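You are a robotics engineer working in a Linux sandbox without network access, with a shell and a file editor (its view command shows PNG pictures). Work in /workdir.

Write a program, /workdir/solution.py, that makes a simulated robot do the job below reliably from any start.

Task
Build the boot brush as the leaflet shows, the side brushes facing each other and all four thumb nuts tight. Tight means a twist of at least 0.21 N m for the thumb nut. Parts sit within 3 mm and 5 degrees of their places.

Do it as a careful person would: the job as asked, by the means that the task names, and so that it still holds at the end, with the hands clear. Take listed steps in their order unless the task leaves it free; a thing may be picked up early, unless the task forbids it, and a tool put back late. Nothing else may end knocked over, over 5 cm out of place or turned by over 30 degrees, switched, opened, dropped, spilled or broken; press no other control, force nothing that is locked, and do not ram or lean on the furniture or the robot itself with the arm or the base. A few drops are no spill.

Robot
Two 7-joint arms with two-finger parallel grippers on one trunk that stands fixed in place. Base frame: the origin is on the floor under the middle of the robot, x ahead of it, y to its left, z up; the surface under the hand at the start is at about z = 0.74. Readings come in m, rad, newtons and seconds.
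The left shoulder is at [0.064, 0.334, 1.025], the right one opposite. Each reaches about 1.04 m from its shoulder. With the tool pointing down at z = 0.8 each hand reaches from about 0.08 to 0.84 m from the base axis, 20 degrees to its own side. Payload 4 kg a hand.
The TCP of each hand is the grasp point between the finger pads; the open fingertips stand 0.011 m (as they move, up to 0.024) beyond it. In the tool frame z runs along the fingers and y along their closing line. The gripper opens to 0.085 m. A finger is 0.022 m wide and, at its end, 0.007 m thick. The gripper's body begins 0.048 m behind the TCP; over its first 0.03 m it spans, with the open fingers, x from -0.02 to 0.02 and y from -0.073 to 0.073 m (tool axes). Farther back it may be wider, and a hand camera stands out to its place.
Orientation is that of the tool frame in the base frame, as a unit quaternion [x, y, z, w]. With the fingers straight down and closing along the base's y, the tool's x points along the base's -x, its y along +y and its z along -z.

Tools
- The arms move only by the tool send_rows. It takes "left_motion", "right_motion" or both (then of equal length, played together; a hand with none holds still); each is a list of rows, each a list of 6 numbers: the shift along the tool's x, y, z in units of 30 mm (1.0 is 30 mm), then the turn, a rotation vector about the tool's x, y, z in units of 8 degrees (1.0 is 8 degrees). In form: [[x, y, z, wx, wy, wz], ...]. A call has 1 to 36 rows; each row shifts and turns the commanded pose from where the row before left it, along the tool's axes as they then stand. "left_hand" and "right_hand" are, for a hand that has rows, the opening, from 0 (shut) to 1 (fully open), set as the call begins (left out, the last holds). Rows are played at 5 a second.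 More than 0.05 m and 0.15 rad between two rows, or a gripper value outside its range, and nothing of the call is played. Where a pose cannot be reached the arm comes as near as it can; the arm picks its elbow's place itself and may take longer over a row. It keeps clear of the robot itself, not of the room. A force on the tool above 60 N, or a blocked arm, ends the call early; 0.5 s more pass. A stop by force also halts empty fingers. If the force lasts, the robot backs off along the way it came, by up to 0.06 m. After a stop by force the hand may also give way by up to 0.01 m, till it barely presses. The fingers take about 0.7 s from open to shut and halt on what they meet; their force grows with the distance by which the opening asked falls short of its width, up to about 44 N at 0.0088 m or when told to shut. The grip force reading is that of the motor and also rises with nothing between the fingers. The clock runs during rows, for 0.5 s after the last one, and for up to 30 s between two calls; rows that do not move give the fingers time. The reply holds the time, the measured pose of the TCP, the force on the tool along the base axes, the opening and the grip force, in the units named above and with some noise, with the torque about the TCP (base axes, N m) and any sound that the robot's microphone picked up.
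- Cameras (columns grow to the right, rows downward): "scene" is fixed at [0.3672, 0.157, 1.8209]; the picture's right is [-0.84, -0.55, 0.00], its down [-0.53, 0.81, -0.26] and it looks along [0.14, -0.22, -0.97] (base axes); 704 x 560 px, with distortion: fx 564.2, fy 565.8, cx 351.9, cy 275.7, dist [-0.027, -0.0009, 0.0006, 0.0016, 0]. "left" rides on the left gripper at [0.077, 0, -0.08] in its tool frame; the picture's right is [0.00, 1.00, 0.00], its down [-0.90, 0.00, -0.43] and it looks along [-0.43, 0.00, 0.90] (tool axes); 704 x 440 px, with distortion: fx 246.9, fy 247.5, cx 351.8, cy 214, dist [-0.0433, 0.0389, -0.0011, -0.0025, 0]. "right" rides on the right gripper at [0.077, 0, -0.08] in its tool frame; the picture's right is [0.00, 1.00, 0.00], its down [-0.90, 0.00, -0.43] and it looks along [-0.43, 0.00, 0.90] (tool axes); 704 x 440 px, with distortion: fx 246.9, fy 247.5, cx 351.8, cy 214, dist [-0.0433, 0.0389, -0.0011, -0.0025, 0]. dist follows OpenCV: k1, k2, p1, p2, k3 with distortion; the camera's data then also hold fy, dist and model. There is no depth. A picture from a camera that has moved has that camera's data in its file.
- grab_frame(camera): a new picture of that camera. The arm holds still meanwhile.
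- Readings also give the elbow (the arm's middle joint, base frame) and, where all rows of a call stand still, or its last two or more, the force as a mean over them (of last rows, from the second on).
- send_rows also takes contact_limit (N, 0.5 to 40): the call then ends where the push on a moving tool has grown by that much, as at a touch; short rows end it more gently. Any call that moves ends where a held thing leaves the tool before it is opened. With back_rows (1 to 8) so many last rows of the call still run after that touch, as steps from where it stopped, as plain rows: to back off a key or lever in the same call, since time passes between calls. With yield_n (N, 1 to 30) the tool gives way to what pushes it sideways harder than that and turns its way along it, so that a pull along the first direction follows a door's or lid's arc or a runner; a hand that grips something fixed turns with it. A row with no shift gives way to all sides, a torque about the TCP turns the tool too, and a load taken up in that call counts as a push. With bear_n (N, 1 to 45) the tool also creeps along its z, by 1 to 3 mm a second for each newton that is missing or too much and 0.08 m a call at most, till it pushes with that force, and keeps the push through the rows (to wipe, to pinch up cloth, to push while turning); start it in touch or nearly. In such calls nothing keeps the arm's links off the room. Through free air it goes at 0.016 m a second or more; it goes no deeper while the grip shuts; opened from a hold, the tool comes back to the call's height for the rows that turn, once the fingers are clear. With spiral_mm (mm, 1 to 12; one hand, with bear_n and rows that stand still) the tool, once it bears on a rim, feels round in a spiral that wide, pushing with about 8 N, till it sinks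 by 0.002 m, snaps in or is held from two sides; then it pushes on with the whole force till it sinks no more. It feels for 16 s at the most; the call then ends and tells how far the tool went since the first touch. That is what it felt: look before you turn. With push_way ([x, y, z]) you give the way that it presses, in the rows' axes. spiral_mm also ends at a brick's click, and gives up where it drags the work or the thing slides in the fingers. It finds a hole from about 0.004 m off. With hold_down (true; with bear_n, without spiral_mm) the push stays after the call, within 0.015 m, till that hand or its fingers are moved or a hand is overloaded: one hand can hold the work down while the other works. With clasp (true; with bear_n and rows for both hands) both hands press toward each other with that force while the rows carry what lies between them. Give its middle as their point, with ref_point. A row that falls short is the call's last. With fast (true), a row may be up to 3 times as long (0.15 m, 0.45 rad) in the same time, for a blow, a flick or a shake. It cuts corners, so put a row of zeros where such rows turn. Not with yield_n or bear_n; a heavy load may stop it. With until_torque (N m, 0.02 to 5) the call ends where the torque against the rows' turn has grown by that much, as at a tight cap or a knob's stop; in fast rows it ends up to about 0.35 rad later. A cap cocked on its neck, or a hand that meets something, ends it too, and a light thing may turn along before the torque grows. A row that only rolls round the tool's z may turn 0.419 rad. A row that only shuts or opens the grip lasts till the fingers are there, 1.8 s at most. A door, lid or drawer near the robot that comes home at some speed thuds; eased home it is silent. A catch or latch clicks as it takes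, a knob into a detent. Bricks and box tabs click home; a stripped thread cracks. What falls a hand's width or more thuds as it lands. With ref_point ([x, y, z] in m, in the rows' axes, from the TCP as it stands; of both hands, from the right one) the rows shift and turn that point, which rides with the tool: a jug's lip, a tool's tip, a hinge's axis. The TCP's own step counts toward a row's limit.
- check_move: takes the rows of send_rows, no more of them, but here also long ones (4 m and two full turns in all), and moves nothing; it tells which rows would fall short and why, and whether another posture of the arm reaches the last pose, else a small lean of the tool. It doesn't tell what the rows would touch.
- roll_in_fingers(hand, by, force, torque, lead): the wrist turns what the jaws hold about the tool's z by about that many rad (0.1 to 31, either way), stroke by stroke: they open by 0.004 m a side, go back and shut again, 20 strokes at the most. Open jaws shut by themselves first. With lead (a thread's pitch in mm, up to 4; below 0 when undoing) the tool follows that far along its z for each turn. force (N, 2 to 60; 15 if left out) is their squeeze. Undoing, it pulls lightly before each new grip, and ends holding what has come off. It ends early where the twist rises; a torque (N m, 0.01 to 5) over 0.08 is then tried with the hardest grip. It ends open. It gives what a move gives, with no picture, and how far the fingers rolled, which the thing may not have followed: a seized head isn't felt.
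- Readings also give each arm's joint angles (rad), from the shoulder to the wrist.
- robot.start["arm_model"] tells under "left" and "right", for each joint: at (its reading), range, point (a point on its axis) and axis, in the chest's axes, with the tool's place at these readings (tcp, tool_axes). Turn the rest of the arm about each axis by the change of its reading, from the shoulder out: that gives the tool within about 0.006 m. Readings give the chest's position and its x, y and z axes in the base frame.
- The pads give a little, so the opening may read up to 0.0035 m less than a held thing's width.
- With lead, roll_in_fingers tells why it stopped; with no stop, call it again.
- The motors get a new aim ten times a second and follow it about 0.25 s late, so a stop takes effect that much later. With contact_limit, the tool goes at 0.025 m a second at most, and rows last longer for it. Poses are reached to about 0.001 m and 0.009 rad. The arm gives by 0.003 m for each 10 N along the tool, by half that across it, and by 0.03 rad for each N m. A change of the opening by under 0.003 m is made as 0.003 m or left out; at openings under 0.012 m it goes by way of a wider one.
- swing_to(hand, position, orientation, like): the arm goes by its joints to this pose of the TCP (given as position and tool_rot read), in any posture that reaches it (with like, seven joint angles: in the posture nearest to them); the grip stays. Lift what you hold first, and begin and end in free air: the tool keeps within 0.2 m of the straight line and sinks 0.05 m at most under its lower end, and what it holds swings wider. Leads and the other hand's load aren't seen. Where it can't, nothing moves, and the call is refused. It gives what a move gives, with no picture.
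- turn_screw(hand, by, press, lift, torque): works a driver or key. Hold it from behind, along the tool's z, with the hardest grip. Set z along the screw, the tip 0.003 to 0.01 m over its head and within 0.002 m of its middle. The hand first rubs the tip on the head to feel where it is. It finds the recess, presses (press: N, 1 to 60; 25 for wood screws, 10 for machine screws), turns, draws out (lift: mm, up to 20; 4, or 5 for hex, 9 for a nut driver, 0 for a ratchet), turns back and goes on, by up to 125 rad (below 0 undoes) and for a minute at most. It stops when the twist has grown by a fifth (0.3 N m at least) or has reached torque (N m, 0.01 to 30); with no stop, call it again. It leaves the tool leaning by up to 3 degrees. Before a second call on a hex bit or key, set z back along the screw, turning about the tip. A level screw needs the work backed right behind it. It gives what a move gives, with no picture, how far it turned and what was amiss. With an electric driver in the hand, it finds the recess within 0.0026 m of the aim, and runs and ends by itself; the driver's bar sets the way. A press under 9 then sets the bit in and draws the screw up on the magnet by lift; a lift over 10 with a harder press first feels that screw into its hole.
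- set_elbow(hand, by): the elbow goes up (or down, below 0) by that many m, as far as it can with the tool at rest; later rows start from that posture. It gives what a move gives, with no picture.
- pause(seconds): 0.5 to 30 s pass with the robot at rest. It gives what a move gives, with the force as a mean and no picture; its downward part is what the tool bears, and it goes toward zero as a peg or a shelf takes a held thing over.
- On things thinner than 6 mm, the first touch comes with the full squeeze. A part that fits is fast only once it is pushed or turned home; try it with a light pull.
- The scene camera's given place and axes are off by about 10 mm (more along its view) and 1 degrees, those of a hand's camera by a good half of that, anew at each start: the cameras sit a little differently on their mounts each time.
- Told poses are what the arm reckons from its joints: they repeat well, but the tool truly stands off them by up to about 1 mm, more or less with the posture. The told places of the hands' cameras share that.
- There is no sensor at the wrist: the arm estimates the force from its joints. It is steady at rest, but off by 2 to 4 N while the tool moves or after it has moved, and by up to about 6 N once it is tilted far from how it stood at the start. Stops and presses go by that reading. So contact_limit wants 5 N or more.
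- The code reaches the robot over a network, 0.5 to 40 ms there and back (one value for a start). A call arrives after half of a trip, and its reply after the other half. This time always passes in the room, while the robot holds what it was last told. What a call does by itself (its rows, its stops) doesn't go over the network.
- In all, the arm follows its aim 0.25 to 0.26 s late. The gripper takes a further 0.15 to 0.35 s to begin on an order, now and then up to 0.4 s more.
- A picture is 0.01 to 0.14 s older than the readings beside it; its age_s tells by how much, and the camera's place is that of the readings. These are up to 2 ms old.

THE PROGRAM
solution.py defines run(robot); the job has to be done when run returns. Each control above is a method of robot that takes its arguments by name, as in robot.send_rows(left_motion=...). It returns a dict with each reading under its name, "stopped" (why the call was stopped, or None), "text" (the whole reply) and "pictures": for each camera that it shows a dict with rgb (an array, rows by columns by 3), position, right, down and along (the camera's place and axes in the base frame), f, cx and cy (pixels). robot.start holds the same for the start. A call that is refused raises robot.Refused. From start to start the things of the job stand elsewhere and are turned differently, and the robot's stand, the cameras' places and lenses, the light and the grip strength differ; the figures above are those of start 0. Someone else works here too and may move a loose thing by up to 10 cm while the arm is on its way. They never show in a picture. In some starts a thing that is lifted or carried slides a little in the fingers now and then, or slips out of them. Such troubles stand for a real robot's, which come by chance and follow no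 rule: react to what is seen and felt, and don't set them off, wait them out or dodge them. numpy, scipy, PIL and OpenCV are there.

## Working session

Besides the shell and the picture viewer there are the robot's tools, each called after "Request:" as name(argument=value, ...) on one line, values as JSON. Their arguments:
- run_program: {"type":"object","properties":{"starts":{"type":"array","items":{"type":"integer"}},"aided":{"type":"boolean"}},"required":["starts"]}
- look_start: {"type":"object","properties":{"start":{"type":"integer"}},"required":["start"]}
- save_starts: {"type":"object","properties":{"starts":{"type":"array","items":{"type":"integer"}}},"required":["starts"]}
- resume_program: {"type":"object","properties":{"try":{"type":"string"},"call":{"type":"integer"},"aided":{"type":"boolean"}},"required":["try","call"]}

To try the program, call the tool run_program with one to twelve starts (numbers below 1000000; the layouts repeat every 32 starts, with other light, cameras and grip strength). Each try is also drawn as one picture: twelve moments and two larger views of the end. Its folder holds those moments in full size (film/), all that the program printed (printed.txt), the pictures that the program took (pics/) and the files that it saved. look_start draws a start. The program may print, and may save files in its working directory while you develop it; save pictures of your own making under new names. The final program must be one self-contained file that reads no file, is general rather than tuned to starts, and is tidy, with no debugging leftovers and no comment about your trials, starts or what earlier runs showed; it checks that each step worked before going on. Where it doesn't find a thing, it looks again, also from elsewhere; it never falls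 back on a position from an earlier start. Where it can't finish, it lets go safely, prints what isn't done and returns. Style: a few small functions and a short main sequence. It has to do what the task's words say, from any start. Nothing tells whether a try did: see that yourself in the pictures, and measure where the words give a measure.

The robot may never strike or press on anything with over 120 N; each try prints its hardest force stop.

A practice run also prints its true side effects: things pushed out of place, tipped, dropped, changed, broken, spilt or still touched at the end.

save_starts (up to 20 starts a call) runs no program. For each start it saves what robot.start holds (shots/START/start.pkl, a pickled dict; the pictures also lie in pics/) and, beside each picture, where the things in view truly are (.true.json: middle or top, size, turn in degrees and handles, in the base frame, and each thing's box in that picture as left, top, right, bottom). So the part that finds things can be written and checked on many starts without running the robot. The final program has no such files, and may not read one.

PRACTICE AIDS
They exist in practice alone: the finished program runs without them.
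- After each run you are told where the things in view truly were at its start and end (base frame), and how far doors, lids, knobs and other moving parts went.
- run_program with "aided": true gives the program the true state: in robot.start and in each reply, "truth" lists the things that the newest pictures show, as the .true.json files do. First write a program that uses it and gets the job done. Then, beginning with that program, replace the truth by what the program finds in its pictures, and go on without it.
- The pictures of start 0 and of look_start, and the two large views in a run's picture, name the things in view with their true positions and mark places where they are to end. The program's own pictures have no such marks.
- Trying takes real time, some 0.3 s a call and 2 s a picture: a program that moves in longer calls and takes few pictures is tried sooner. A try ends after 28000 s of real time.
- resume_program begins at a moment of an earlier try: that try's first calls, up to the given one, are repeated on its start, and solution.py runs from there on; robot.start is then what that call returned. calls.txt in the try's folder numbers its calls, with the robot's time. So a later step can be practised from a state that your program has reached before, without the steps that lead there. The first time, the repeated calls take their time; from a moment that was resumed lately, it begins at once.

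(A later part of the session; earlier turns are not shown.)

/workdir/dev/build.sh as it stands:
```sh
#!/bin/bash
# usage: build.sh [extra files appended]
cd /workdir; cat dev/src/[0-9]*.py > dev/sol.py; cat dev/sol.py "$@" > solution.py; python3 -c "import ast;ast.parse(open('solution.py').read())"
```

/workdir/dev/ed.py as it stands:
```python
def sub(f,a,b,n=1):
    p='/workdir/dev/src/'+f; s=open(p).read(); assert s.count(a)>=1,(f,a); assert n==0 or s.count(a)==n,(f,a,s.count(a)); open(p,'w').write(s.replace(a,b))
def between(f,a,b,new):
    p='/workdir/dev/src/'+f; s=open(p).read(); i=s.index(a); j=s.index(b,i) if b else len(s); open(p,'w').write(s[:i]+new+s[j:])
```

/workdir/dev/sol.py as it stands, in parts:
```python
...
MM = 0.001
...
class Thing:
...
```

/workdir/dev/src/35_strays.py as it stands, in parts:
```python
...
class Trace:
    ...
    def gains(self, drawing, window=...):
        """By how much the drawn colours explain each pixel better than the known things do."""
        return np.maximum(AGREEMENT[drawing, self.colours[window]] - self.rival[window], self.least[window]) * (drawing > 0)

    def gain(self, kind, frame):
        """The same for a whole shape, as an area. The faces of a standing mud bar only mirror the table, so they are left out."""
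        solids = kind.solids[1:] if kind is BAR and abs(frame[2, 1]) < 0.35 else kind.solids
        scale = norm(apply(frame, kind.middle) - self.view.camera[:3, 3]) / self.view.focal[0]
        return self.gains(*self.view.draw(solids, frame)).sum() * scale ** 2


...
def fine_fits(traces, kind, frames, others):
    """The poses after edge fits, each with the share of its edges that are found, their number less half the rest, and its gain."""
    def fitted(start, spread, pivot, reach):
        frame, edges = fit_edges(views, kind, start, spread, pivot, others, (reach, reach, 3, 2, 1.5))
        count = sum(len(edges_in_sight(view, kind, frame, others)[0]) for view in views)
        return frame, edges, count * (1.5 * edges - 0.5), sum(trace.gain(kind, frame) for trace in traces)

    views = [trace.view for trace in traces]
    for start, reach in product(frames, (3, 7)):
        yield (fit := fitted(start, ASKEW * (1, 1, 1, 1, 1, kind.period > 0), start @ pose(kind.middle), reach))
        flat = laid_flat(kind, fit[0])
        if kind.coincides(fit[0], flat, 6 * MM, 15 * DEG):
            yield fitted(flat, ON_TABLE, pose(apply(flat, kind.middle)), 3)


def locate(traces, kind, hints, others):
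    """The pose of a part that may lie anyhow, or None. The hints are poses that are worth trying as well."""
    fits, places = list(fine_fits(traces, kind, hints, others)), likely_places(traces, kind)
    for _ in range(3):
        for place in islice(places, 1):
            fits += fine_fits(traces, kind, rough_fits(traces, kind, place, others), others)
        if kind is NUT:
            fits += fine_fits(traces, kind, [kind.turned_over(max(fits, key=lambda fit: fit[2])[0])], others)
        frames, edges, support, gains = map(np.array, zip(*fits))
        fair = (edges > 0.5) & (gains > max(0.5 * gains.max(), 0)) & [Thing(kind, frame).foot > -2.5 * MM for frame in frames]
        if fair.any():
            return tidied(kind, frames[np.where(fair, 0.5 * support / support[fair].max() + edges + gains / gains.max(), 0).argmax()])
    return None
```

```bash
cd /workdir/dev; sleep 120; tail -n +42 /tmp/t62.txt | cut -c1-200; pgrep -f t62.py | wc -l
```

```text
239_81 thumb  foot96 err [-0.2 -0.3  0.6] tilt 0 s2 gain [991. 873. 956. 837. 842.] edges 0.75 t3 
239_88 thumb  foot0 err [ 0.2  0.  -0.2] tilt 0 s0 gain [1461. 1456. 1529. 1531. 1501. 1472. 1454.] edges 0.67 t6 
245_51 spacer foot0 err [ 0.3 -0.  -0. ] tilt 90 s90 gain [1736. 1797. 1793.] edges 0.77 t2 
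231_80 side b foot53 err [0.3 0.3 0.3] tilt 6 s6 gain [ 9252.  8601.  8785. 11196. 10048.  9141.  8349.] edges 0.89 t13 
231_89 thumb  foot53 err [-0.5 -0.2  0.6] tilt 0 s2 gain [1383.  896. 1466. 1337. 1526. 1490. 1467.] edges 0.81 t5 
      FALSE [505.89 -20.54 833.81] h-99.81 s38.35 gain [714.   5. 407.   0.   0.   0. 373.] edges 0.56
245_56 side b foot-1 err [ 0.3 -0.3  0.4] tilt 85 s85 gain [17092. 18762. 19790. 15339.] edges 0.95 t5 
245_62 thumb  foot0 err [-0.3 -0.  -0.2] tilt 0 s0 gain [1484. 1521. 1547.] edges 0.95 t3 
245_67 spacer foot14 err [ 0.2 -0.1 -0.3] tilt 0 s0 gain [339. 644. 628. 612. 666.] edges 0.98 t3 
245_74 side brush NONE [([0.726, 0.044, 0.76], 6), ([0.582, -0.194, 0.779], 85)]
246_28 sole b foot13 err [0.2 0.5 0.3] tilt 114 s117 gain [ 9160. 10468.  8698.  6729. 10221.  7024.  7321.] edges 0.90 t6 
245_77 thumb  foot53 err [-0.2 -0.4 -0.1] tilt 0 s1 gain [1404. 1223. 1426. 1221. 1515. 1514. 1425.] edges 0.87 t4 
      FALSE [722.55  34.79 749.12] h18.96 s57.24 gain [ 934. 1754.    0. 3230. 1206. 2991.    0.] edges 0.48
245_86 thumb  foot0 err [-0.3 -0.3  0.4] tilt 90 s90 gain [1219. 1077. 1059. 1184.] edges 0.81 t3 
249_30 sole b foot0 err [ 0.1  0.3 -0.5] tilt 0 s0 gain [6892. 6934. 6969.] edges 0.84 t3 
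249_35 spacer foot0 err [ 1.1 -1.2 -0. ] tilt 90 s90 gain [492. 358.   0. 764. 135. 746.] edges 0.55 t5 
246_37 mud ba foot-0 err [-0.4 -0.   0.7] tilt 93 s88 gain [11485. 12879. 11874. 10541. 12718. 10385.] edges 0.86 t5 
246_45 spacer foot12 err [ 0.5 -0.3  0.6] tilt 90 s87 gain [ 607.  548. 1345.  553.  -18. 1921. 1258.] edges 0.82 t3 
249_43 side b foot0 err [-0.6 -0.2  0. ] tilt 6 s0 gain [17320. 21430. 20520. 21445. 16625. 22317. 22180.] edges 0.35 t11 
249_52 thumb  foot0 err [-0.4 -0.5  0.4] tilt 90 s90 gain [1011.  915. 1174.    0. 2311.] edges 0.76 t4 
246_54 side b foot-1 err [ 0.2 -0.5  0.9] tilt 13 s13 gain [19471. 20789. 19229. 19039. 20701. 18153. 18290.] edges 0.95 t12 
249_74 side b foot13 err [ 0.4 -0.2  0.5] tilt 1 s1 gain [18321. 20098. 17596. 20019. 19802. 18578. 18522.] edges 0.97 t9 
246_63 thumb  foot-0 err [-0.3  0.   1.1] tilt 146 s151 gain [1265. 1479. 1462. 1114. 1367. 1483. 1356.] edges 0.78 t4 
      FALSE [ 924.54 -279.2   754.57] h85.03 s90.00 gain [   0.    0.    0. 3647. 1351.    0.    0.] edges 0.63
246_72 spacer foot0 err [ 0.3  0.1 -0. ] tilt 90 s90 gain [1597. 1533. 1940.] edges 0.71 t2 
249_83 thumb nut NONE [([0.601, -0.371, 0.755], 90), ([0.141, 0.087, 0.054], 0)]
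249_92 spacer foot14 err [-0.1 -0.4  0.2] tilt 0 s0 gain [586. 539. 558. 606. 622. 544. 595.] edges 0.88 t3 
      FALSE [ 846.61 -189.75  745.49] h-161.93 s29.49 gain [   0.    0.    0. 1969.  986.    0. 2964.] edges 0.50
251_50 spacer foot0 err None tilt None s0 gain [1278. 1280. 1372. 1453.] edges 0.89 t2 
246_77 side b foot0 err [ 0.4 -0.3  0. ] tilt 6 s0 gain [18168. 20822. 19360. 20469. 17848. 21318.] edges 0.36 t10 
      FALSE [ 861.49 -294.06  816.38] h-19.57 s77.57 gain [    0.     0.     0. 23943.  1587.    98.] edges 0.49
251_56 side b foot0 err None tilt None s90 gain [19423. 16825. 18892.] edges 0.99 t4 
251_61 thumb  foot96 err None tilt None s2 gain [1495. 1193. 1502. 1421. 1295. 1553. 1468.] edges 0.74 t4 
4
```

```bash
cd /workdir/dev; pkill -f t62.py; python3 - <<'EOF'
from ed import *
sub('35_strays.py','''their number less half the rest, and its gain."""''','''their number less half the rest, and its gains."""''')
sub('35_strays.py','''count * (1.5 * edges - 0.5), sum(trace.gain(kind, frame) for trace in traces)''','''count * (1.5 * edges - 0.5), sorted(trace.gain(kind, frame) for trace in traces)''')
sub('35_strays.py','''        fair = (edges > 0.5) & (gains > max(0.5 * gains.max(), 0)) & [Thing(kind, frame).foot > -2.5 * MM for frame in frames]
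''','''        seen_twice, gains = gains[:, -2] > 0.4 * np.prod(kind.size[:2]), gains.sum(1)
        fair = seen_twice & (edges > 0.5) & (gains > 0.5 * gains.max()) & [Thing(kind, frame).foot > -2.5 * MM for frame in frames]
''')
EOF
cd ..; bash dev/build.sh dev/dbg.py dev/trace.py; cd dev; (OMP_NUM_THREADS=1 OPENBLAS_NUM_THREADS=1 timeout 2400 python3 t62.py 212 227 239 249 > /tmp/t62b.txt 2>&1 ); cut -c1-170 /tmp/t62b.txt
```

```text
212_37 mud ba foot14 err [-0.5 -0.4 -0.3] tilt 0 s0 gain [438. 449. 761. 452. 565. 518. 403.] edges 0.84 t7 
227_33 mud ba foot40 err [-0.4 -0.2 -0.2] tilt 23 s24 gain [5304. 2694.   25. 1134.  603.] edges 0.80 t6 
227_40 spacer foot14 err [0.6 0.4 0.1] tilt 0 s0 gain [796. 714. 745. 711.] edges 0.96 t2 
239_69 thumb  foot21 err [ 2.7 -2.  -0.5] tilt 91 s102 gain [ 477.  125. 1000.  598.] edges 0.70 t2 
239_75 thumb  foot0 err [-0.1 -0.4 -0.2] tilt 0 s0 gain [1489. 1513. 1524. 1631.] edges 0.80 t3 
227_46 side b foot13 err [-0.2  0.2 -0.1] tilt 90 s90 gain [13690. 11040. 13760. 19755. 10700.] edges 0.88 t6 
227_53 thumb  foot0 err None tilt None s180 gain [1457. 1427. 1467. 2582.    0. 2314.] edges 0.73 t4 
227_61 spacer foot0 err None tilt None s90 gain [1786. 1837. 1966.] edges 0.83 t2 
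227_81 thumb nut NONE []
239_81 thumb  foot96 err [-0.2 -0.3  0.6] tilt 0 s2 gain [991. 873. 956. 837. 842.] edges 0.75 t3 
249_30 sole b foot0 err [ 0.1  0.3 -0.5] tilt 0 s0 gain [6892. 6934. 6969.] edges 0.84 t3 
249_35 spacer foot0 err [ 1.1 -1.2 -0. ] tilt 90 s90 gain [492. 358.   0. 764. 135. 746.] edges 0.55 t4 
239_88 thumb  foot0 err [ 0.2  0.  -0.2] tilt 0 s0 gain [1461. 1456. 1529. 1531. 1501. 1472. 1454.] edges 0.67 t6 
249_43 side b foot0 err [-0.6 -0.2  0. ] tilt 6 s0 gain [17320. 21430. 20520. 21445. 16625. 22317. 22180.] edges 0.35 t10 
249_52 thumb  foot0 err [-0.4 -0.5  0.4] tilt 90 s90 gain [1011.  915. 1174.    0. 2311.] edges 0.76 t4 
249_74 side b foot13 err [ 0.4 -0.2  0.5] tilt 1 s1 gain [18321. 20098. 17596. 20019. 19802. 18578. 18522.] edges 0.97 t7 
249_83 thumb nut NONE [([0.601, -0.371, 0.755], 90), ([0.141, 0.087, 0.054], 0)]
249_92 spacer foot14 err [-0.1 -0.4  0.2] tilt 0 s0 gain [586. 539. 558. 606. 622. 544. 595.] edges 0.88 t3 
      FALSE [ 846.61 -189.75  745.49] h-161.93 s29.49 gain [   0.    0.    0. 1969.  986.    0. 2964.] edges 0.50
```

Request:
run_program(starts=[338,339,340,341,343,345,346,347,348,349,350,351], aided=true)

```text
start 338: the program ran to its end; ended at 1371 s after 343 calls; force stops 0; side effects: none; picture: runs/030_start338/film.png
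truly, at the start (base frame, m): boot brush base middle [0.543, -0.068, 0.79], turned -87.0 degrees; sole brush middle [0.431, 0.244, 0.759], turned -3.0 degrees; sole brush middle [0.525, 0.278, 0.759], turned -90.0 degrees; sole brush middle [0.606, 0.314, 0.759], turned -62.0 degrees; mud bar middle [0.752, 0.222, 0.771], turned -118.0 degrees; side brush middle [0.595, 0.119, 0.76], turned -99.0 degrees; side brush middle [0.547, -0.453, 0.76], turned 108.0 degrees; post spacer middle [0.582, -0.267, 0.757], turned 40.0 degrees; post spacer middle [0.64, -0.274, 0.757], turned -48.0 degrees; post spacer middle [0.716, -0.055, 0.757], turned 88.0 degrees; post spacer middle [0.359, -0.246, 0.757], turned 179.0 degrees; thumb nut middle [0.481, -0.274, 0.748], turned -77.0 degrees; thumb nut middle [0.41, -0.284, 0.748], turned 101.0 degrees; thumb nut middle [0.391, -0.187, 0.748], turned -97.0 degrees; thumb nut middle [0.643, -0.329, 0.748], turned -163.0 degrees
truly, at the end (base frame, m): boot brush base middle [0.543, -0.068, 0.79], turned -87.0 degrees; sole brush middle [0.562, -0.066, 0.773], turned 93.0 degrees; sole brush middle [0.624, -0.064, 0.773], turned -87.0 degrees; sole brush middle [0.5, -0.07, 0.773], turned -87.0 degrees; mud bar middle [0.447, -0.072, 0.777], turned -87.0 degrees; side brush middle [0.551, 0.019, 0.809], turned -87.0 degrees; side brush middle [0.559, -0.153, 0.809], turned 93.0 degrees; post spacer middle [0.619, -0.164, 0.771], turned 58.0 degrees; post spacer middle [0.49, 0.03, 0.771], turned 14.0 degrees; post spacer middle [0.61, 0.036, 0.771], turned 106.0 degrees; post spacer middle [0.499, -0.17, 0.771], turned -179.0 degrees; thumb nut middle [0.619, -0.164, 0.837], turned -93.0 degrees; thumb nut middle [0.61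, 0.036, 0.837], turned 98.0 degrees; thumb nut middle [0.49, 0.03, 0.837], turned -129.0 degrees; thumb nut middle [0.499, -0.17, 0.837], turned -163.0 degrees

start 339: the program ran to its end; ended at 1512 s after 403 calls; force stops 0; side effects: none; picture: runs/030_start339/film.png
truly, at the start (base frame, m): boot brush base middle [0.548, 0.1, 0.79], turned -90.0 degrees; sole brush middle [0.443, 0.316, 0.759], turned -58.0 degrees; sole brush middle [0.728, 0.189, 0.759], turned 111.0 degrees; sole brush middle [0.49, 0.486, 0.759], turned -76.0 degrees; mud bar middle [0.679, 0.449, 0.771], turned -59.0 degrees; side brush middle [0.594, 0.313, 0.76], turned -76.0 degrees; side brush middle [0.482, -0.069, 0.76], turned -89.0 degrees; post spacer middle [0.591, -0.264, 0.757], turned -119.0 degrees; post spacer middle [0.405, -0.139, 0.757], turned -53.0 degrees; post spacer middle [0.496, -0.179, 0.757], turned -131.0 degrees; post spacer middle [0.46, -0.317, 0.757], turned -109.0 degrees; thumb nut middle [0.716, -0.168, 0.748], turned -7.0 degrees; thumb nut middle [0.528, -0.348, 0.748], turned -73.0 degrees; thumb nut middle [0.738, 0.002, 0.748], turned 162.0 degrees; thumb nut middle [0.559, -0.176, 0.748], turned -26.0 degrees
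truly, at the end (base frame, m): boot brush base middle [0.549, 0.1, 0.79], turned -90.0 degrees; sole brush middle [0.629, 0.101, 0.773], turned -90.0 degrees; sole brush middle [0.506, 0.1, 0.773], turned 90.0 degrees; sole brush middle [0.568, 0.1, 0.773], turned 90.0 degrees; mud bar middle [0.453, 0.1, 0.777], turned -90.0 degrees; side brush middle [0.56, 0.014, 0.809], turned 90.0 degrees; side brush middle [0.561, 0.186, 0.809], turned -90.0 degrees; post spacer middle [0.62, 0.2, 0.771], turned -75.0 degrees; post spacer middle [0.5, 0.0, 0.771], turned -39.0 degrees; post spacer middle [0.5, 0.2, 0.771], turned -116.0 degrees; post spacer middle [0.62, 0.0, 0.771], turned -35.0 degrees; thumb nut middle [0.5, 0.2, 0.837], turned -11.0 degrees; thumb nut middle [0.5, 0.0, 0.837], turned -57.0 degrees; thumb nut middle [0.62, 0.2, 0.837], turned -139.0 degrees; thumb nut middle [0.62, 0.0, 0.837], turned -28.0 degrees; bar block middle [0.677, 0.448, 0.753], turned 30.0 degrees

start 340: the program ran to its end; ended at 1878 s after 502 calls; force stops 0; side effects: none; picture: runs/030_start340/film.png
truly, at the start (base frame, m): boot brush base middle [0.545, -0.014, 0.79], turned -89.0 degrees; sole brush middle [0.722, 0.03, 0.759], turned 94.0 degrees; sole brush middle [0.514, 0.322, 0.759], turned -106.0 degrees; sole brush middle [0.604, 0.316, 0.759], turned 81.0 degrees; mud bar middle [0.697, 0.31, 0.771], turned -74.0 degrees; side brush middle [0.451, 0.197, 0.76], turned -104.0 degrees; side brush middle [0.556, -0.19, 0.76], turned -88.0 degrees; post spacer middle [0.384, 0.082, 0.757], turned 103.0 degrees; post spacer middle [0.479, -0.334, 0.757], turned 19.0 degrees; post spacer middle [0.706, -0.193, 0.757], turned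 -149.0 degrees; post spacer middle [0.612, -0.342, 0.757], turned 137.0 degrees; thumb nut middle [0.668, -0.333, 0.748], turned 110.0 degrees; thumb nut middle [0.695, -0.136, 0.748], turned -4.0 degrees; thumb nut middle [0.581, -0.495, 0.748], turned -10.0 degrees; thumb nut middle [0.589, -0.268, 0.748], turned 22.0 degrees; bar block middle [0.697, 0.31, 0.753], turned 16.0 degrees
truly, at the end (base frame, m): boot brush base middle [0.545, -0.014, 0.79], turned -89.0 degrees; sole brush middle [0.626, -0.012, 0.773], turned 92.0 degrees; sole brush middle [0.564, -0.014, 0.773], turned 91.0 degrees; sole brush middle [0.502, -0.014, 0.773], turned 91.0 degrees; mud bar middle [0.45, -0.016, 0.777], turned -89.0 degrees; side brush middle [0.558, -0.1, 0.809], turned 91.0 degrees; side brush middle [0.555, 0.072, 0.809], turned -89.0 degrees; post spacer middle [0.499, -0.115, 0.771], turned 90.0 degrees; post spacer middle [0.618, -0.113, 0.771], turned 33.0 degrees; post spacer middle [0.614, 0.088, 0.771], turned -148.0 degrees; post spacer middle [0.495, 0.085, 0.771], turned 169.0 degrees; thumb nut middle [0.494, 0.085, 0.837], turned 111.0 degrees; thumb nut middle [0.614, 0.088, 0.837], turned 28.0 degrees; thumb nut middle [0.499, -0.115, 0.837], turned -12.0 degrees; thumb nut middle [0.619, -0.112, 0.837], turned 9.0 degrees; bar block middle [0.697, 0.31, 0.753], turned 16.0 degrees

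start 341: the program ran to its end; ended at 1409 s after 370 calls; force stops 0; side effects: none; picture: runs/030_start341/film.png
truly, at the start (base frame, m): boot brush base middle [0.548, -0.05, 0.79], turned -90.0 degrees; sole brush middle [0.419, 0.409, 0.759], turned 127.0 degrees; sole brush middle [0.652, 0.339, 0.759], turned 113.0 degrees; sole brush middle [0.445, 0.202, 0.759], turned -126.0 degrees; mud bar middle [0.595, 0.179, 0.771], turned -59.0 degrees; side brush middle [0.745, 0.039, 0.76], turned -153.0 degrees; side brush middle [0.517, -0.254, 0.76], turned -78.0 degrees; post spacer middle [0.378, -0.208, 0.757], turned 96.0 degrees; post spacer middle [0.541, -0.448, 0.757], turned -23.0 degrees; post spacer middle [0.663, -0.357, 0.757], turned 2.0 degrees; post spacer middle [0.406, -0.08, 0.757], turned -168.0 degrees; thumb nut middle [0.774, -0.202, 0.748], turned -51.0 degrees; thumb nut middle [0.436, -0.495, 0.748], turned -45.0 degrees; thumb nut middle [0.488, -0.397, 0.748], turned 92.0 degrees; thumb nut middle [0.761, -0.319, 0.748], turned -148.0 degrees; bar block middle [0.595, 0.179, 0.753], turned 31.0 degrees
truly, at the end (base frame, m): boot brush base middle [0.548, -0.05, 0.79], turned -90.0 degrees; sole brush middle [0.629, -0.051, 0.773], turned 90.0 degrees; sole brush middle [0.505, -0.051, 0.773], turned 90.0 degrees; sole brush middle [0.567, -0.05, 0.773], turned -90.0 degrees; mud bar middle [0.453, -0.05, 0.777], turned -90.0 degrees; side brush middle [0.561, 0.036, 0.809], turned -90.0 degrees; side brush middle [0.56, -0.136, 0.809], turned 90.0 degrees; post spacer middle [0.5, -0.15, 0.771], turned 112.0 degrees; post spacer middle [0.62, -0.15, 0.771], turned 43.0 degrees; post spacer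 middle [0.62, 0.05, 0.771], turned 61.0 degrees; post spacer middle [0.5, 0.05, 0.771], turned 162.0 degrees; thumb nut middle [0.62, 0.05, 0.837], turned -41.0 degrees; thumb nut middle [0.5, -0.15, 0.837], turned -50.0 degrees; thumb nut middle [0.5, 0.05, 0.837], turned 101.0 degrees; thumb nut middle [0.62, -0.15, 0.837], turned -153.0 degrees

start 343: the program ran to its end; ended at 1900 s after 429 calls; force stops 0; side effects: none; picture: runs/030_start343/film.png
truly, at the start (base frame, m): boot brush base middle [0.545, 0.055, 0.79], turned -87.0 degrees; sole brush middle [0.414, 0.435, 0.759], turned 66.0 degrees; sole brush middle [0.64, 0.481, 0.759], turned -109.0 degrees; sole brush middle [0.747, 0.058, 0.759], turned -102.0 degrees; mud bar middle [0.691, 0.284, 0.771], turned -90.0 degrees; side brush middle [0.548, 0.314, 0.76], turned 132.0 degrees; side brush middle [0.582, -0.162, 0.76], turned -67.0 degrees; post spacer middle [0.599, -0.43, 0.757], turned 128.0 degrees; post spacer middle [0.38, -0.057, 0.757], turned 77.0 degrees; post spacer middle [0.453, -0.232, 0.757], turned -22.0 degrees; post spacer middle [0.405, -0.208, 0.757], turned -38.0 degrees; thumb nut middle [0.416, -0.143, 0.748], turned 69.0 degrees; thumb nut middle [0.616, -0.347, 0.748], turned 36.0 degrees; thumb nut middle [0.392, -0.347, 0.748], turned 55.0 degrees; thumb nut middle [0.715, -0.171, 0.748], turned 156.0 degrees; bar block middle [0.691, 0.284, 0.753], turned 0.0 degrees
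truly, at the end (base frame, m): boot brush base middle [0.545, 0.055, 0.79], turned -87.0 degrees; sole brush middle [0.564, 0.056, 0.773], turned -86.0 degrees; sole brush middle [0.502, 0.053, 0.773], turned -87.0 degrees; sole brush middle [0.626, 0.059, 0.773], turned 93.0 degrees; mud bar middle [0.45, 0.05, 0.777], turned -87.0 degrees; side brush middle [0.562, -0.03, 0.809], turned 93.0 degrees; side brush middle [0.552, 0.142, 0.809], turned -87.0 degrees; post spacer middle [0.61, 0.159, 0.771], turned 146.0 degrees; post spacer middle [0.491, 0.153, 0.771], turned 96.0 degrees; post spacer middle [0.623, -0.041, 0.771], turned -19.0 degrees; post spacer middle [0.503, -0.048, 0.771], turned -50.0 degrees; thumb nut middle [0.491, 0.152, 0.837], turned 75.0 degrees; thumb nut middle [0.503, -0.047, 0.837], turned 38.0 degrees; thumb nut middle [0.611, 0.159, 0.837], turned 34.0 degrees; thumb nut middle [0.622, -0.04, 0.837], turned 143.0 degrees; bar block middle [0.69, 0.284, 0.753], turned 0.0 degrees

start 345: the program ran to its end; ended at 348 s after 173 calls; force stops 0; side effects: none; picture: runs/030_start345/film.png
truly, at the start (base frame, m): boot brush base middle [0.548, 0.05, 0.79], turned -90.0 degrees; sole brush middle [0.457, 0.42, 0.759], turned 1.0 degrees; sole brush middle [0.809, 0.326, 0.759], turned 118.0 degrees; sole brush middle [0.731, 0.097, 0.759], turned -73.0 degrees; mud bar middle [0.635, 0.353, 0.771], turned -74.0 degrees; side brush middle [0.509, 0.248, 0.76], turned -89.0 degrees; side brush middle [0.564, -0.198, 0.76], turned 12.0 degrees; post spacer middle [0.441, -0.3, 0.757], turned -45.0 degrees; post spacer middle [0.408, -0.394, 0.757], turned -172.0 degrees; post spacer middle [0.744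, -0.075, 0.757], turned -30.0 degrees; post spacer middle [0.379, -0.176, 0.757], turned -73.0 degrees; thumb nut middle [0.666, -0.277, 0.748], turned 73.0 degrees; thumb nut middle [0.597, -0.351, 0.748], turned 55.0 degrees; thumb nut middle [0.39, 0.033, 0.748], turned -134.0 degrees; thumb nut middle [0.812, -0.284, 0.748], turned -138.0 degrees; bar block middle [0.635, 0.353, 0.753], turned 16.0 degrees
truly, at the end (base frame, m): boot brush base middle [0.548, 0.05, 0.79], turned -90.0 degrees; sole brush middle [0.567, 0.05, 0.773], turned -90.0 degrees; sole brush middle [0.841, 0.345, 0.758], turned 103.0 degrees; sole brush middle [0.505, 0.05, 0.773], turned -90.0 degrees; mud bar middle [0.635, 0.353, 0.771], turned -74.0 degrees; side brush middle [0.509, 0.248, 0.76], turned -89.0 degrees; side brush middle [0.564, -0.198, 0.76], turned 12.0 degrees; post spacer middle [0.441, -0.3, 0.757], turned -45.0 degrees; post spacer middle [0.408, -0.394, 0.757], turned -172.0 degrees; post spacer middle [0.744, -0.075, 0.757], turned -30.0 degrees; post spacer middle [0.379, -0.176, 0.757], turned -73.0 degrees; thumb nut middle [0.666, -0.277, 0.748], turned 73.0 degrees; thumb nut middle [0.597, -0.351, 0.748], turned 55.0 degrees; thumb nut middle [0.39, 0.033, 0.748], turned -134.0 degrees; thumb nut middle [0.812, -0.284, 0.748], turned -138.0 degrees; bar block middle [0.635, 0.353, 0.753], turned 16.0 degrees

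start 346: the program ran to its end; ended at 2262 s after 883 calls; force stops 0; side effects: none; picture: runs/030_start346/film.png
truly, at the start (base frame, m): boot brush base middle [0.577, -0.032, 0.79], turned -8.0 degrees; sole brush middle [0.554, 0.305, 0.759], turned -114.0 degrees; sole brush middle [0.419, 0.239, 0.759], turned -121.0 degrees; sole brush middle [0.586, 0.168, 0.759], turned -50.0 degrees; mud bar middle [0.713, 0.221, 0.771], turned -118.0 degrees; side brush middle [0.544, 0.424, 0.76], turned 99.0 degrees; side brush middle [0.563, -0.24, 0.76], turned -95.0 degrees; post spacer middle [0.605, -0.311, 0.757], turned -136.0 degrees; post spacer middle [0.416, -0.421, 0.757], turned -142.0 degrees; post spacer middle [0.78, -0.244, 0.757], turned -68.0 degrees; post spacer middle [0.397, -0.218, 0.757], turned 67.0 degrees; thumb nut middle [0.621, -0.449, 0.748], turned 136.0 degrees; thumb nut middle [0.491, -0.344, 0.748], turned 9.0 degrees; thumb nut middle [0.473, -0.419, 0.748], turned 87.0 degrees; thumb nut middle [0.58, -0.381, 0.748], turned -8.0 degrees; bar block middle [0.713, 0.221, 0.753], turned -28.0 degrees
truly, at the end (base frame, m): boot brush base middle [0.577, -0.032, 0.79], turned -8.0 degrees; sole brush middle [0.589, 0.047, 0.773], turned 172.0 degrees; sole brush middle [0.58, -0.014, 0.773], turned 172.0 degrees; sole brush middle [0.572, -0.076, 0.773], turned -8.0 degrees; mud bar middle [0.712, 0.223, 0.771], turned -117.0 degrees; side brush middle [0.544, 0.424, 0.76], turned 99.0 degrees; side brush middle [0.563, -0.24, 0.76], turned -95.0 degrees; post spacer middle [0.605, -0.311, 0.757], turned -136.0 degrees; post spacer middle [0.416, -0.421, 0.757], turned -142.0 degrees; post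 spacer middle [0.78, -0.244, 0.757], turned -68.0 degrees; post spacer middle [0.397, -0.218, 0.757], turned 67.0 degrees; thumb nut middle [0.621, -0.449, 0.748], turned 136.0 degrees; thumb nut middle [0.491, -0.344, 0.748], turned 9.0 degrees; thumb nut middle [0.473, -0.419, 0.748], turned 87.0 degrees; thumb nut middle [0.58, -0.381, 0.748], turned -8.0 degrees

start 347: the program ran to its end; ended at 795 s after 321 calls; force stops 0; side effects: none; picture: runs/030_start347/film.png
truly, at the start (base frame, m): boot brush base middle [0.596, 0.049, 0.79], turned -91.0 degrees; sole brush middle [0.443, 0.222, 0.759], turned -96.0 degrees; sole brush middle [0.474, 0.4, 0.759], turned -60.0 degrees; sole brush middle [0.824, 0.074, 0.759], turned -138.0 degrees; mud bar middle [0.793, 0.327, 0.771], turned -120.0 degrees; side brush middle [0.632, 0.378, 0.76], turned 53.0 degrees; side brush middle [0.669, -0.272, 0.76], turned -174.0 degrees; post spacer middle [0.87, -0.269, 0.757], turned -81.0 degrees; post spacer middle [0.445, -0.337, 0.757], turned 165.0 degrees; post spacer middle [0.465, -0.383, 0.757], turned 85.0 degrees; post spacer middle [0.494, -0.191, 0.757], turned -127.0 degrees; thumb nut middle [0.455, -0.257, 0.748], turned -180.0 degrees; thumb nut middle [0.546, -0.167, 0.748], turned 23.0 degrees; thumb nut middle [0.518, -0.388, 0.748], turned 51.0 degrees; thumb nut middle [0.596, -0.357, 0.748], turned -39.0 degrees
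truly, at the end (base frame, m): boot brush base middle [0.596, 0.049, 0.79], turned -91.0 degrees; sole brush middle [0.615, 0.048, 0.773], turned -91.0 degrees; sole brush middle [0.553, 0.049, 0.773], turned -91.0 degrees; sole brush middle [0.824, 0.074, 0.759], turned -138.0 degrees; mud bar middle [0.793, 0.327, 0.771], turned -120.0 degrees; side brush middle [0.632, 0.378, 0.76], turned 53.0 degrees; side brush middle [0.669, -0.272, 0.76], turned -174.0 degrees; post spacer middle [0.87, -0.269, 0.757], turned -81.0 degrees; post spacer middle [0.445, -0.337, 0.757], turned 165.0 degrees; post spacer middle [0.465, -0.383, 0.757], turned 85.0 degrees; post spacer middle [0.494, -0.191, 0.757], turned -127.0 degrees; thumb nut middle [0.455, -0.257, 0.748], turned -180.0 degrees; thumb nut middle [0.546, -0.167, 0.748], turned 23.0 degrees; thumb nut middle [0.518, -0.388, 0.748], turned 51.0 degrees; thumb nut middle [0.596, -0.357, 0.748], turned -39.0 degrees

start 348: the program ran to its end; ended at 1590 s after 376 calls; force stops 0; side effects: none; picture: runs/030_start348/film.png
truly, at the start (base frame, m): boot brush base middle [0.618, 0.062, 0.79], turned -86.0 degrees; sole brush middle [0.486, 0.296, 0.759], turned -111.0 degrees; sole brush middle [0.585, 0.389, 0.759], turned -94.0 degrees; sole brush middle [0.782, 0.422, 0.759], turned -121.0 degrees; mud bar middle [0.667, 0.385, 0.771], turned -113.0 degrees; side brush middle [0.662, 0.262, 0.76], turned -84.0 degrees; side brush middle [0.632, -0.177, 0.76], turned -74.0 degrees; post spacer middle [0.576, -0.097, 0.757], turned -85.0 degrees; post spacer middle [0.497, -0.284, 0.757], turned 19.0 degrees; post spacer middle [0.689, -0.341, 0.757], turned -12.0 degrees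; post spacer middle [0.474, -0.218, 0.757], turned 124.0 degrees; thumb nut middle [0.827, -0.017, 0.748], turned 2.0 degrees; thumb nut middle [0.577, -0.342, 0.748], turned -92.0 degrees; thumb nut middle [0.759, -0.367, 0.748], turned 104.0 degrees; thumb nut middle [0.588, -0.287, 0.748], turned 121.0 degrees; bar block middle [0.667, 0.385, 0.753], turned -23.0 degrees
truly, at the end (base frame, m): boot brush base middle [0.618, 0.062, 0.79], turned -86.0 degrees; sole brush middle [0.637, 0.062, 0.773], turned 94.0 degrees; sole brush middle [0.575, 0.059, 0.773], turned -86.0 degrees; sole brush middle [0.699, 0.066, 0.773], turned 94.0 degrees; mud bar middle [0.523, 0.055, 0.777], turned -86.0 degrees; side brush middle [0.636, -0.024, 0.809], turned 94.0 degrees; side brush middle [0.624, 0.148, 0.809], turned -86.0 degrees; post spacer middle [0.564, 0.158, 0.771], turned -71.0 degrees; post spacer middle [0.697, -0.033, 0.771], turned 21.0 degrees; post spacer middle [0.683, 0.166, 0.771], turned 23.0 degrees; post spacer middle [0.577, -0.041, 0.771], turned 142.0 degrees; thumb nut middle [0.683, 0.166, 0.837], turned -52.0 degrees; thumb nut middle [0.563, 0.158, 0.837], turned -87.0 degrees; thumb nut middle [0.696, -0.033, 0.837], turned 108.0 degrees; thumb nut middle [0.577, -0.041, 0.837], turned 107.0 degrees; bar block middle [0.666, 0.385, 0.753], turned -23.0 degrees

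start 349: the program ran to its end; ended at 1378 s after 354 calls; force stops 0; side effects: none; picture: runs/030_start349/film.png
truly, at the start (base frame, m): boot brush base middle [0.532, -0.112, 0.79], turned -101.0 degrees; sole brush middle [0.405, 0.141, 0.759], turned 100.0 degrees; sole brush middle [0.582, 0.105, 0.759], turned -124.0 degrees; sole brush middle [0.514, 0.324, 0.759], turned -10.0 degrees; mud bar middle [0.729, 0.158, 0.771], turned -118.0 degrees; side brush middle [0.744, -0.079, 0.76], turned 3.0 degrees; side brush middle [0.633, -0.527, 0.76], turned 144.0 degrees; post spacer middle [0.698, -0.225, 0.757], turned -75.0 degrees; post spacer middle [0.526, -0.432, 0.757], turned -124.0 degrees; post spacer middle [0.498, -0.324, 0.757], turned -159.0 degrees; post spacer middle [0.792, -0.269, 0.757], turned 71.0 degrees; thumb nut middle [0.446, -0.492, 0.748], turned -81.0 degrees; thumb nut middle [0.471, -0.391, 0.748], turned -57.0 degrees; thumb nut middle [0.749, -0.205, 0.748], turned 117.0 degrees; thumb nut middle [0.69, -0.357, 0.748], turned -61.0 degrees
truly, at the end (base frame, m): boot brush base middle [0.532, -0.112, 0.79], turned -101.0 degrees; sole brush middle [0.49, -0.104, 0.773], turned 79.0 degrees; sole brush middle [0.55, -0.115, 0.773], turned -101.0 degrees; sole brush middle [0.611, -0.127, 0.773], turned -100.0 degrees; mud bar middle [0.438, -0.094, 0.777], turned -101.0 degrees; side brush middle [0.56, -0.03, 0.809], turned -101.0 degrees; side brush middle [0.528, -0.199, 0.809], turned 79.0 degrees; post spacer middle [0.503, -0.005, 0.771], turned -56.0 degrees; post spacer middle [0.466, -0.201, 0.771], turned -75.0 degrees; post spacer middle [0.584, -0.224, 0.771], turned -155.0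 degrees; post spacer middle [0.62, -0.027, 0.771], turned 105.0 degrees; thumb nut middle [0.503, -0.005, 0.837], turned -69.0 degrees; thumb nut middle [0.584, -0.224, 0.837], turned -57.0 degrees; thumb nut middle [0.621, -0.027, 0.837], turned 83.0 degrees; thumb nut middle [0.466, -0.201, 0.837], turned -58.0 degrees

start 350: the program ran to its end; ended at 1445 s after 378 calls; force stops 0; side effects: none; picture: runs/030_start350/film.png
truly, at the start (base frame, m): boot brush base middle [0.598, 0.049, 0.79], turned -7.0 degrees; sole brush middle [0.483, 0.277, 0.759], turned -114.0 degrees; sole brush middle [0.519, 0.412, 0.759], turned -71.0 degrees; sole brush middle [0.645, 0.369, 0.759], turned -75.0 degrees; mud bar middle [0.73, 0.373, 0.771], turned -89.0 degrees; side brush middle [0.647, 0.235, 0.76], turned -78.0 degrees; side brush middle [0.587, -0.167, 0.76], turned 80.0 degrees; post spacer middle [0.459, -0.257, 0.757], turned 90.0 degrees; post spacer middle [0.719, -0.134, 0.757], turned 39.0 degrees; post spacer middle [0.559, -0.327, 0.757], turned 117.0 degrees; post spacer middle [0.685, -0.345, 0.757], turned -124.0 degrees; thumb nut middle [0.832, -0.224, 0.748], turned 116.0 degrees; thumb nut middle [0.556, -0.258, 0.748], turned 161.0 degrees; thumb nut middle [0.441, -0.163, 0.748], turned 169.0 degrees; thumb nut middle [0.466, -0.32, 0.748], turned -46.0 degrees; bar block middle [0.73, 0.373, 0.753], turned 1.0 degrees
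truly, at the end (base frame, m): boot brush base middle [0.588, 0.047, 0.79], turned -6.0 degrees; sole brush middle [0.59, 0.065, 0.773], turned -6.0 degrees; sole brush middle [0.584, 0.003, 0.773], turned -6.0 degrees; sole brush middle [0.596, 0.127, 0.773], turned -6.0 degrees; mud bar middle [0.578, -0.048, 0.777], turned -6.0 degrees; side brush middle [0.674, 0.049, 0.809], turned 174.0 degrees; side brush middle [0.503, 0.066, 0.809], turned -6.0 degrees; post spacer middle [0.483, 0.009, 0.771], turned 115.0 degrees; post spacer middle [0.694, 0.108, 0.771], turned 63.0 degrees; post spacer middle [0.495, 0.128, 0.771], turned 170.0 degrees; post spacer middle [0.682, -0.011, 0.771], turned -84.0 degrees; thumb nut middle [0.495, 0.128, 0.837], turned -174.0 degrees; thumb nut middle [0.483, 0.009, 0.837], turned 165.0 degrees; thumb nut middle [0.694, 0.108, 0.837], turned 174.0 degrees; thumb nut middle [0.682, -0.012, 0.837], turned -56.0 degrees; bar block middle [0.729, 0.373, 0.753], turned 1.0 degrees

start 351: the program ran to its end; ended at 1480 s after 377 calls; force stops 0; side effects: none; picture: runs/030_start351/film.png
truly, at the start (base frame, m): boot brush base middle [0.511, 0.033, 0.79], turned 90.0 degrees; sole brush middle [0.416, 0.383, 0.759], turned 74.0 degrees; sole brush middle [0.524, 0.409, 0.759], turned 82.0 degrees; sole brush middle [0.704, 0.111, 0.759], turned 83.0 degrees; mud bar middle [0.705, 0.285, 0.771], turned -125.0 degrees; side brush middle [0.479, 0.231, 0.76], turned -103.0 degrees; side brush middle [0.463, -0.168, 0.76], turned -108.0 degrees; post spacer middle [0.726, 0.01, 0.757], turned -35.0 degrees; post spacer middle [0.615, -0.174, 0.757], turned -41.0 degrees; post spacer middle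 [0.36, -0.031, 0.757], turned 119.0 degrees; post spacer middle [0.527, -0.261, 0.757], turned 105.0 degrees; thumb nut middle [0.733, -0.057, 0.748], turned -162.0 degrees; thumb nut middle [0.733, -0.157, 0.748], turned -8.0 degrees; thumb nut middle [0.671, -0.355, 0.748], turned 133.0 degrees; thumb nut middle [0.727, -0.292, 0.748], turned -146.0 degrees; bar block middle [0.705, 0.285, 0.753], turned -35.0 degrees
truly, at the end (base frame, m): boot brush base middle [0.511, 0.033, 0.79], turned 90.0 degrees; sole brush middle [0.431, 0.032, 0.773], turned -90.0 degrees; sole brush middle [0.493, 0.033, 0.773], turned -89.0 degrees; sole brush middle [0.555, 0.033, 0.773], turned 90.0 degrees; mud bar middle [0.606, 0.033, 0.777], turned -90.0 degrees; side brush middle [0.5, -0.053, 0.809], turned 90.0 degrees; side brush middle [0.5, 0.119, 0.809], turned -90.0 degrees; post spacer middle [0.44, -0.067, 0.771], turned -48.0 degrees; post spacer middle [0.56, -0.067, 0.771], turned -26.0 degrees; post spacer middle [0.559, 0.133, 0.771], turned 104.0 degrees; post spacer middle [0.439, 0.133, 0.771], turned 150.0 degrees; thumb nut middle [0.44, -0.067, 0.837], turned 149.0 degrees; thumb nut middle [0.439, 0.133, 0.837], turned 79.0 degrees; thumb nut middle [0.559, 0.133, 0.837], turned 147.0 degrees; thumb nut middle [0.56, -0.067, 0.837], turned -163.0 degrees; bar block middle [0.705, 0.285, 0.753], turned -35.0 degrees
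```

```bash
cd /workdir; for s in 338 339 340 341 343 345 346 347 348 349 350 351; do echo "-- $s"; grep -E "^(Setback|Not fitted|The boot|[A-Za-z]*Error|END)" runs/030_start$s/log.txt | cut -c1-120 | uniq -c; done
```

```text
-- 338
      1 The boot brush is built.
      1 END sim 1371.1 real 2189.8949041366577
-- 339
      1 Setback: the thumb nut slipped out of the fingers.
      1 The boot brush is built.
      1 END sim 1511.5 real 2324.1078400611877
-- 340
      2 Setback: the sole brush is not where it should be.
      1 Setback: the fingers missed the sole brush.
      2 Setback: the sole brush is not where it should be.
      1 Setback: the fingers missed the side brush.
      1 Setback: the side brush does not sit in the fingers as it should.
      1 The boot brush is built.
      1 END sim 1878.2 real 2711.2477884292603
-- 341
      1 The boot brush is built.
      1 END sim 1409.4 real 2287.9713592529297
-- 343
      1 Setback: the sole brush slipped out of the fingers.
      1 Setback: the thumb nut slipped out of the fingers.
      1 The boot brush is built.
      1 END sim 1899.5 real 3041.128223180771
-- 345
      3 Setback: the sole brush slipped out of the fingers.
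     14 Setback: no sole brush is found that a hand can take.
      1 Not fitted or not tight: sole brush, mud bar, spacer, spacer, spacer, spacer, side brush, side brush, thumb nut, thumb n
      1 END sim 347.5 real 473.4136097431183
-- 346
      1 Setback: the mud bar slipped out of the fingers.
     13 Setback: no mud bar is found that a hand can take.
      1 Not fitted or not tight: mud bar, spacer, spacer, spacer, spacer, side brush, side brush, thumb nut, thumb nut, thumb nu
      1 END sim 2262.1 real 2210.8380568027496
-- 347
     14 Setback: the sole brush is not where it should be.
      1 Not fitted or not tight: sole brush, mud bar, spacer, spacer, spacer, spacer, side brush, side brush, thumb nut, thumb n
      1 END sim 794.8 real 839.1487340927124
-- 348
      1 Setback: the spacer is not where it should be.
      1 The boot brush is built.
      1 END sim 1589.7 real 2495.351231575012
-- 349
      1 Setback: the sole brush is not where it should be.
      1 The boot brush is built.
      1 END sim 1378.2 real 2197.2837369441986
-- 350
      1 The boot brush is built.
      1 END sim 1445.3 real 2303.7625114917755
-- 351
      1 The boot brush is built.
      1 END sim 1479.7 real 2435.1262063980103
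```

```bash
cd /workdir; awk '/^== 2 sole brush$/{f=1} f' runs/030_start345/log.txt | cut -c1-230 | head -60; grep -A16 " survey " runs/030_start345/log.txt | cut -c1-120
```

```text
== 2 sole brush
  choose_plan SETBACK no sole brush is found that a hand can take
  fit_part SETBACK no sole brush is found that a hand can take
Setback: no sole brush is found that a hand can take.
== recover
    #133 t303 l 2  p[505.5  49.8 901.6] w44.0 F[ 0.2 -0.2  0.1]     
    #134 t307 l 14 {'left_hand': 1.0} p[519.8  46.8 939.6] w85.1 F[ 0.3  0.1 -1.4]     
  place_base [v45 cpu0.6] True edges 0.85 [-0.46 -0.29  0.  ] [ 0.    0.   -0.02]
== 2 sole brush
  choose_plan SETBACK no sole brush is found that a hand can take
  fit_part SETBACK no sole brush is found that a hand can take
Setback: no sole brush is found that a hand can take.
== recover
    #136 t308 l 2  p[519.5  46.2 960.2] w85.1 F[-1.1 -0.4  0.4]     
    #137 t309 l 2 {'left_hand': 1.0} p[519.5  46.9 939.1] w85.1 F[ 0.2  0.3 -0.1]     
  place_base [v46 cpu0.6] True edges 0.83 [-0.02  0.1   0.  ] [ 0.    0.   -0.02]
== 2 sole brush
  choose_plan SETBACK no sole brush is found that a hand can take
  fit_part SETBACK no sole brush is found that a hand can take
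Setback: no sole brush is found that a hand can take.
== recover
    #139 t311 l 2  p[519.   46.7 960. ] w85.1 F[ 0.3 -0.1 -0.5]     
    #140 t312 l 2 {'left_hand': 1.0} p[519.3  45.9 939.7] w85.1 F[ 0.   0.6 -0.2]     
  place_base [v47 cpu0.6] True edges 0.83 [ 0.07 -0.14  0.  ] [0.   0.   0.01]
== 2 sole brush
  choose_plan SETBACK no sole brush is found that a hand can take
  fit_part SETBACK no sole brush is found that a hand can take
Setback: no sole brush is found that a hand can take.
== recover
    #142 t314 l 2  p[518.9  46.5 959.5] w85.1 F[-0.1 -0.7 -0.2]     
    #143 t315 l 2 {'left_hand': 1.0} p[519.1  46.1 940.2] w85.1 F[-0.8 -0.9  0.2]     
  place_base [v48 cpu0.6] True edges 0.83 [0.15 0.05 0.  ] [0. 0. 0.]
== 2 sole brush
  choose_plan SETBACK no sole brush is found that a hand can take
  fit_part SETBACK no sole brush is found that a hand can take
Setback: no sole brush is found that a hand can take.
== recover
    #145 t316 l 2  p[518.8  46.3 960.2] w85.1 F[-1.4 -0.8 -0.7]     
    #146 t318 l 2 {'left_hand': 1.0} p[518.6  46.3 940.3] w85.1 F[-0.5 -0.5  0. ]     
  place_base [v49 cpu0.6] True edges 0.84 [-0.42  0.59  0.  ] [0.   0.   0.07]
== 2 sole brush
  choose_plan SETBACK no sole brush is found that a hand can take
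  fit_part SETBACK no sole brush is found that a hand can take
Setback: no sole brush is found that a hand can take.
== recover
    #148 t319 l 2  p[519.   46.1 959.9] w85.1 F[-2.5 -0.5  0.1]     
    #149 t320 l 2 {'left_hand': 1.0} p[518.7  46.4 940.2] w85.1 F[-0.6 -0.2  1.1]     
  place_base [v50 cpu0.6] True edges 0.86 [ 0.22 -0.69  0.  ] [ 0.    0.   -0.05]
== 2 sole brush
  choose_plan SETBACK no sole brush is found that a hand can take
  fit_part SETBACK no sole brush is found that a hand can take
Setback: no sole brush is found that a hand can take.
== recover
    #151 t322 l 2  p[518.6  47.  959.8] w85.1 F[-1.8 -0.4 -0.5]     
    #152 t323 l 2 {'left_hand': 1.0} p[518.9  46.1 940. ] w85.1 F[-0.7 -0.2  1.2]     
  place_base [v51 cpu0.7] True edges 0.83 [0.01 0.2  0.  ] [0.   0.   0.01]
== 2 sole brush
  choose_plan SETBACK no sole brush is found that a hand can take
  fit_part SETBACK no sole brush is found that a hand can take
Setback: no sole brush is found that a hand can take.
  survey [v15 cpu30.9] 
      base [567.32  50.18 740.  ] h-0.03 s0.00
      side brush [510.02 262.42 740.  ] h-179.29 s0.00
      side brush [ 551.88 -199.44  740.  ] h-78.06 s0.00
      sole brush [453.95 421.09 740.  ] h0.49 s0.00
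      sole brush [731.71  97.06 740.  ] h106.72 s0.00
      sole brush [810.67 326.32 740.  ] h118.08 s0.00
      mud bar [635.77 353.58 740.  ] h105.81 s0.00
      thumb nut [391.1   33.47 740.  ] h0.00 s0.00
      thumb nut [ 597.33 -350.49  740.  ] h0.00 s0.00
      thumb nut [ 665.48 -276.6   740.  ] h0.00 s0.00
      thumb nut [ 812.52 -283.23  740.  ] h0.00 s0.00
      spacer [745.03 -74.87 740.  ] h0.00 s0.00
      spacer [ 378.92 -175.9   740.  ] h0.00 s0.00
      spacer [ 407.72 -393.72  740.  ] h0.00 s0.00
      spacer [ 441.33 -299.39  740.  ] h0.00 s0.00 missing [] foreign 25929
  draw_base_near [v15 cpu0.1] [567.32  50.18 740.  ] h-0.03 s0.00
```

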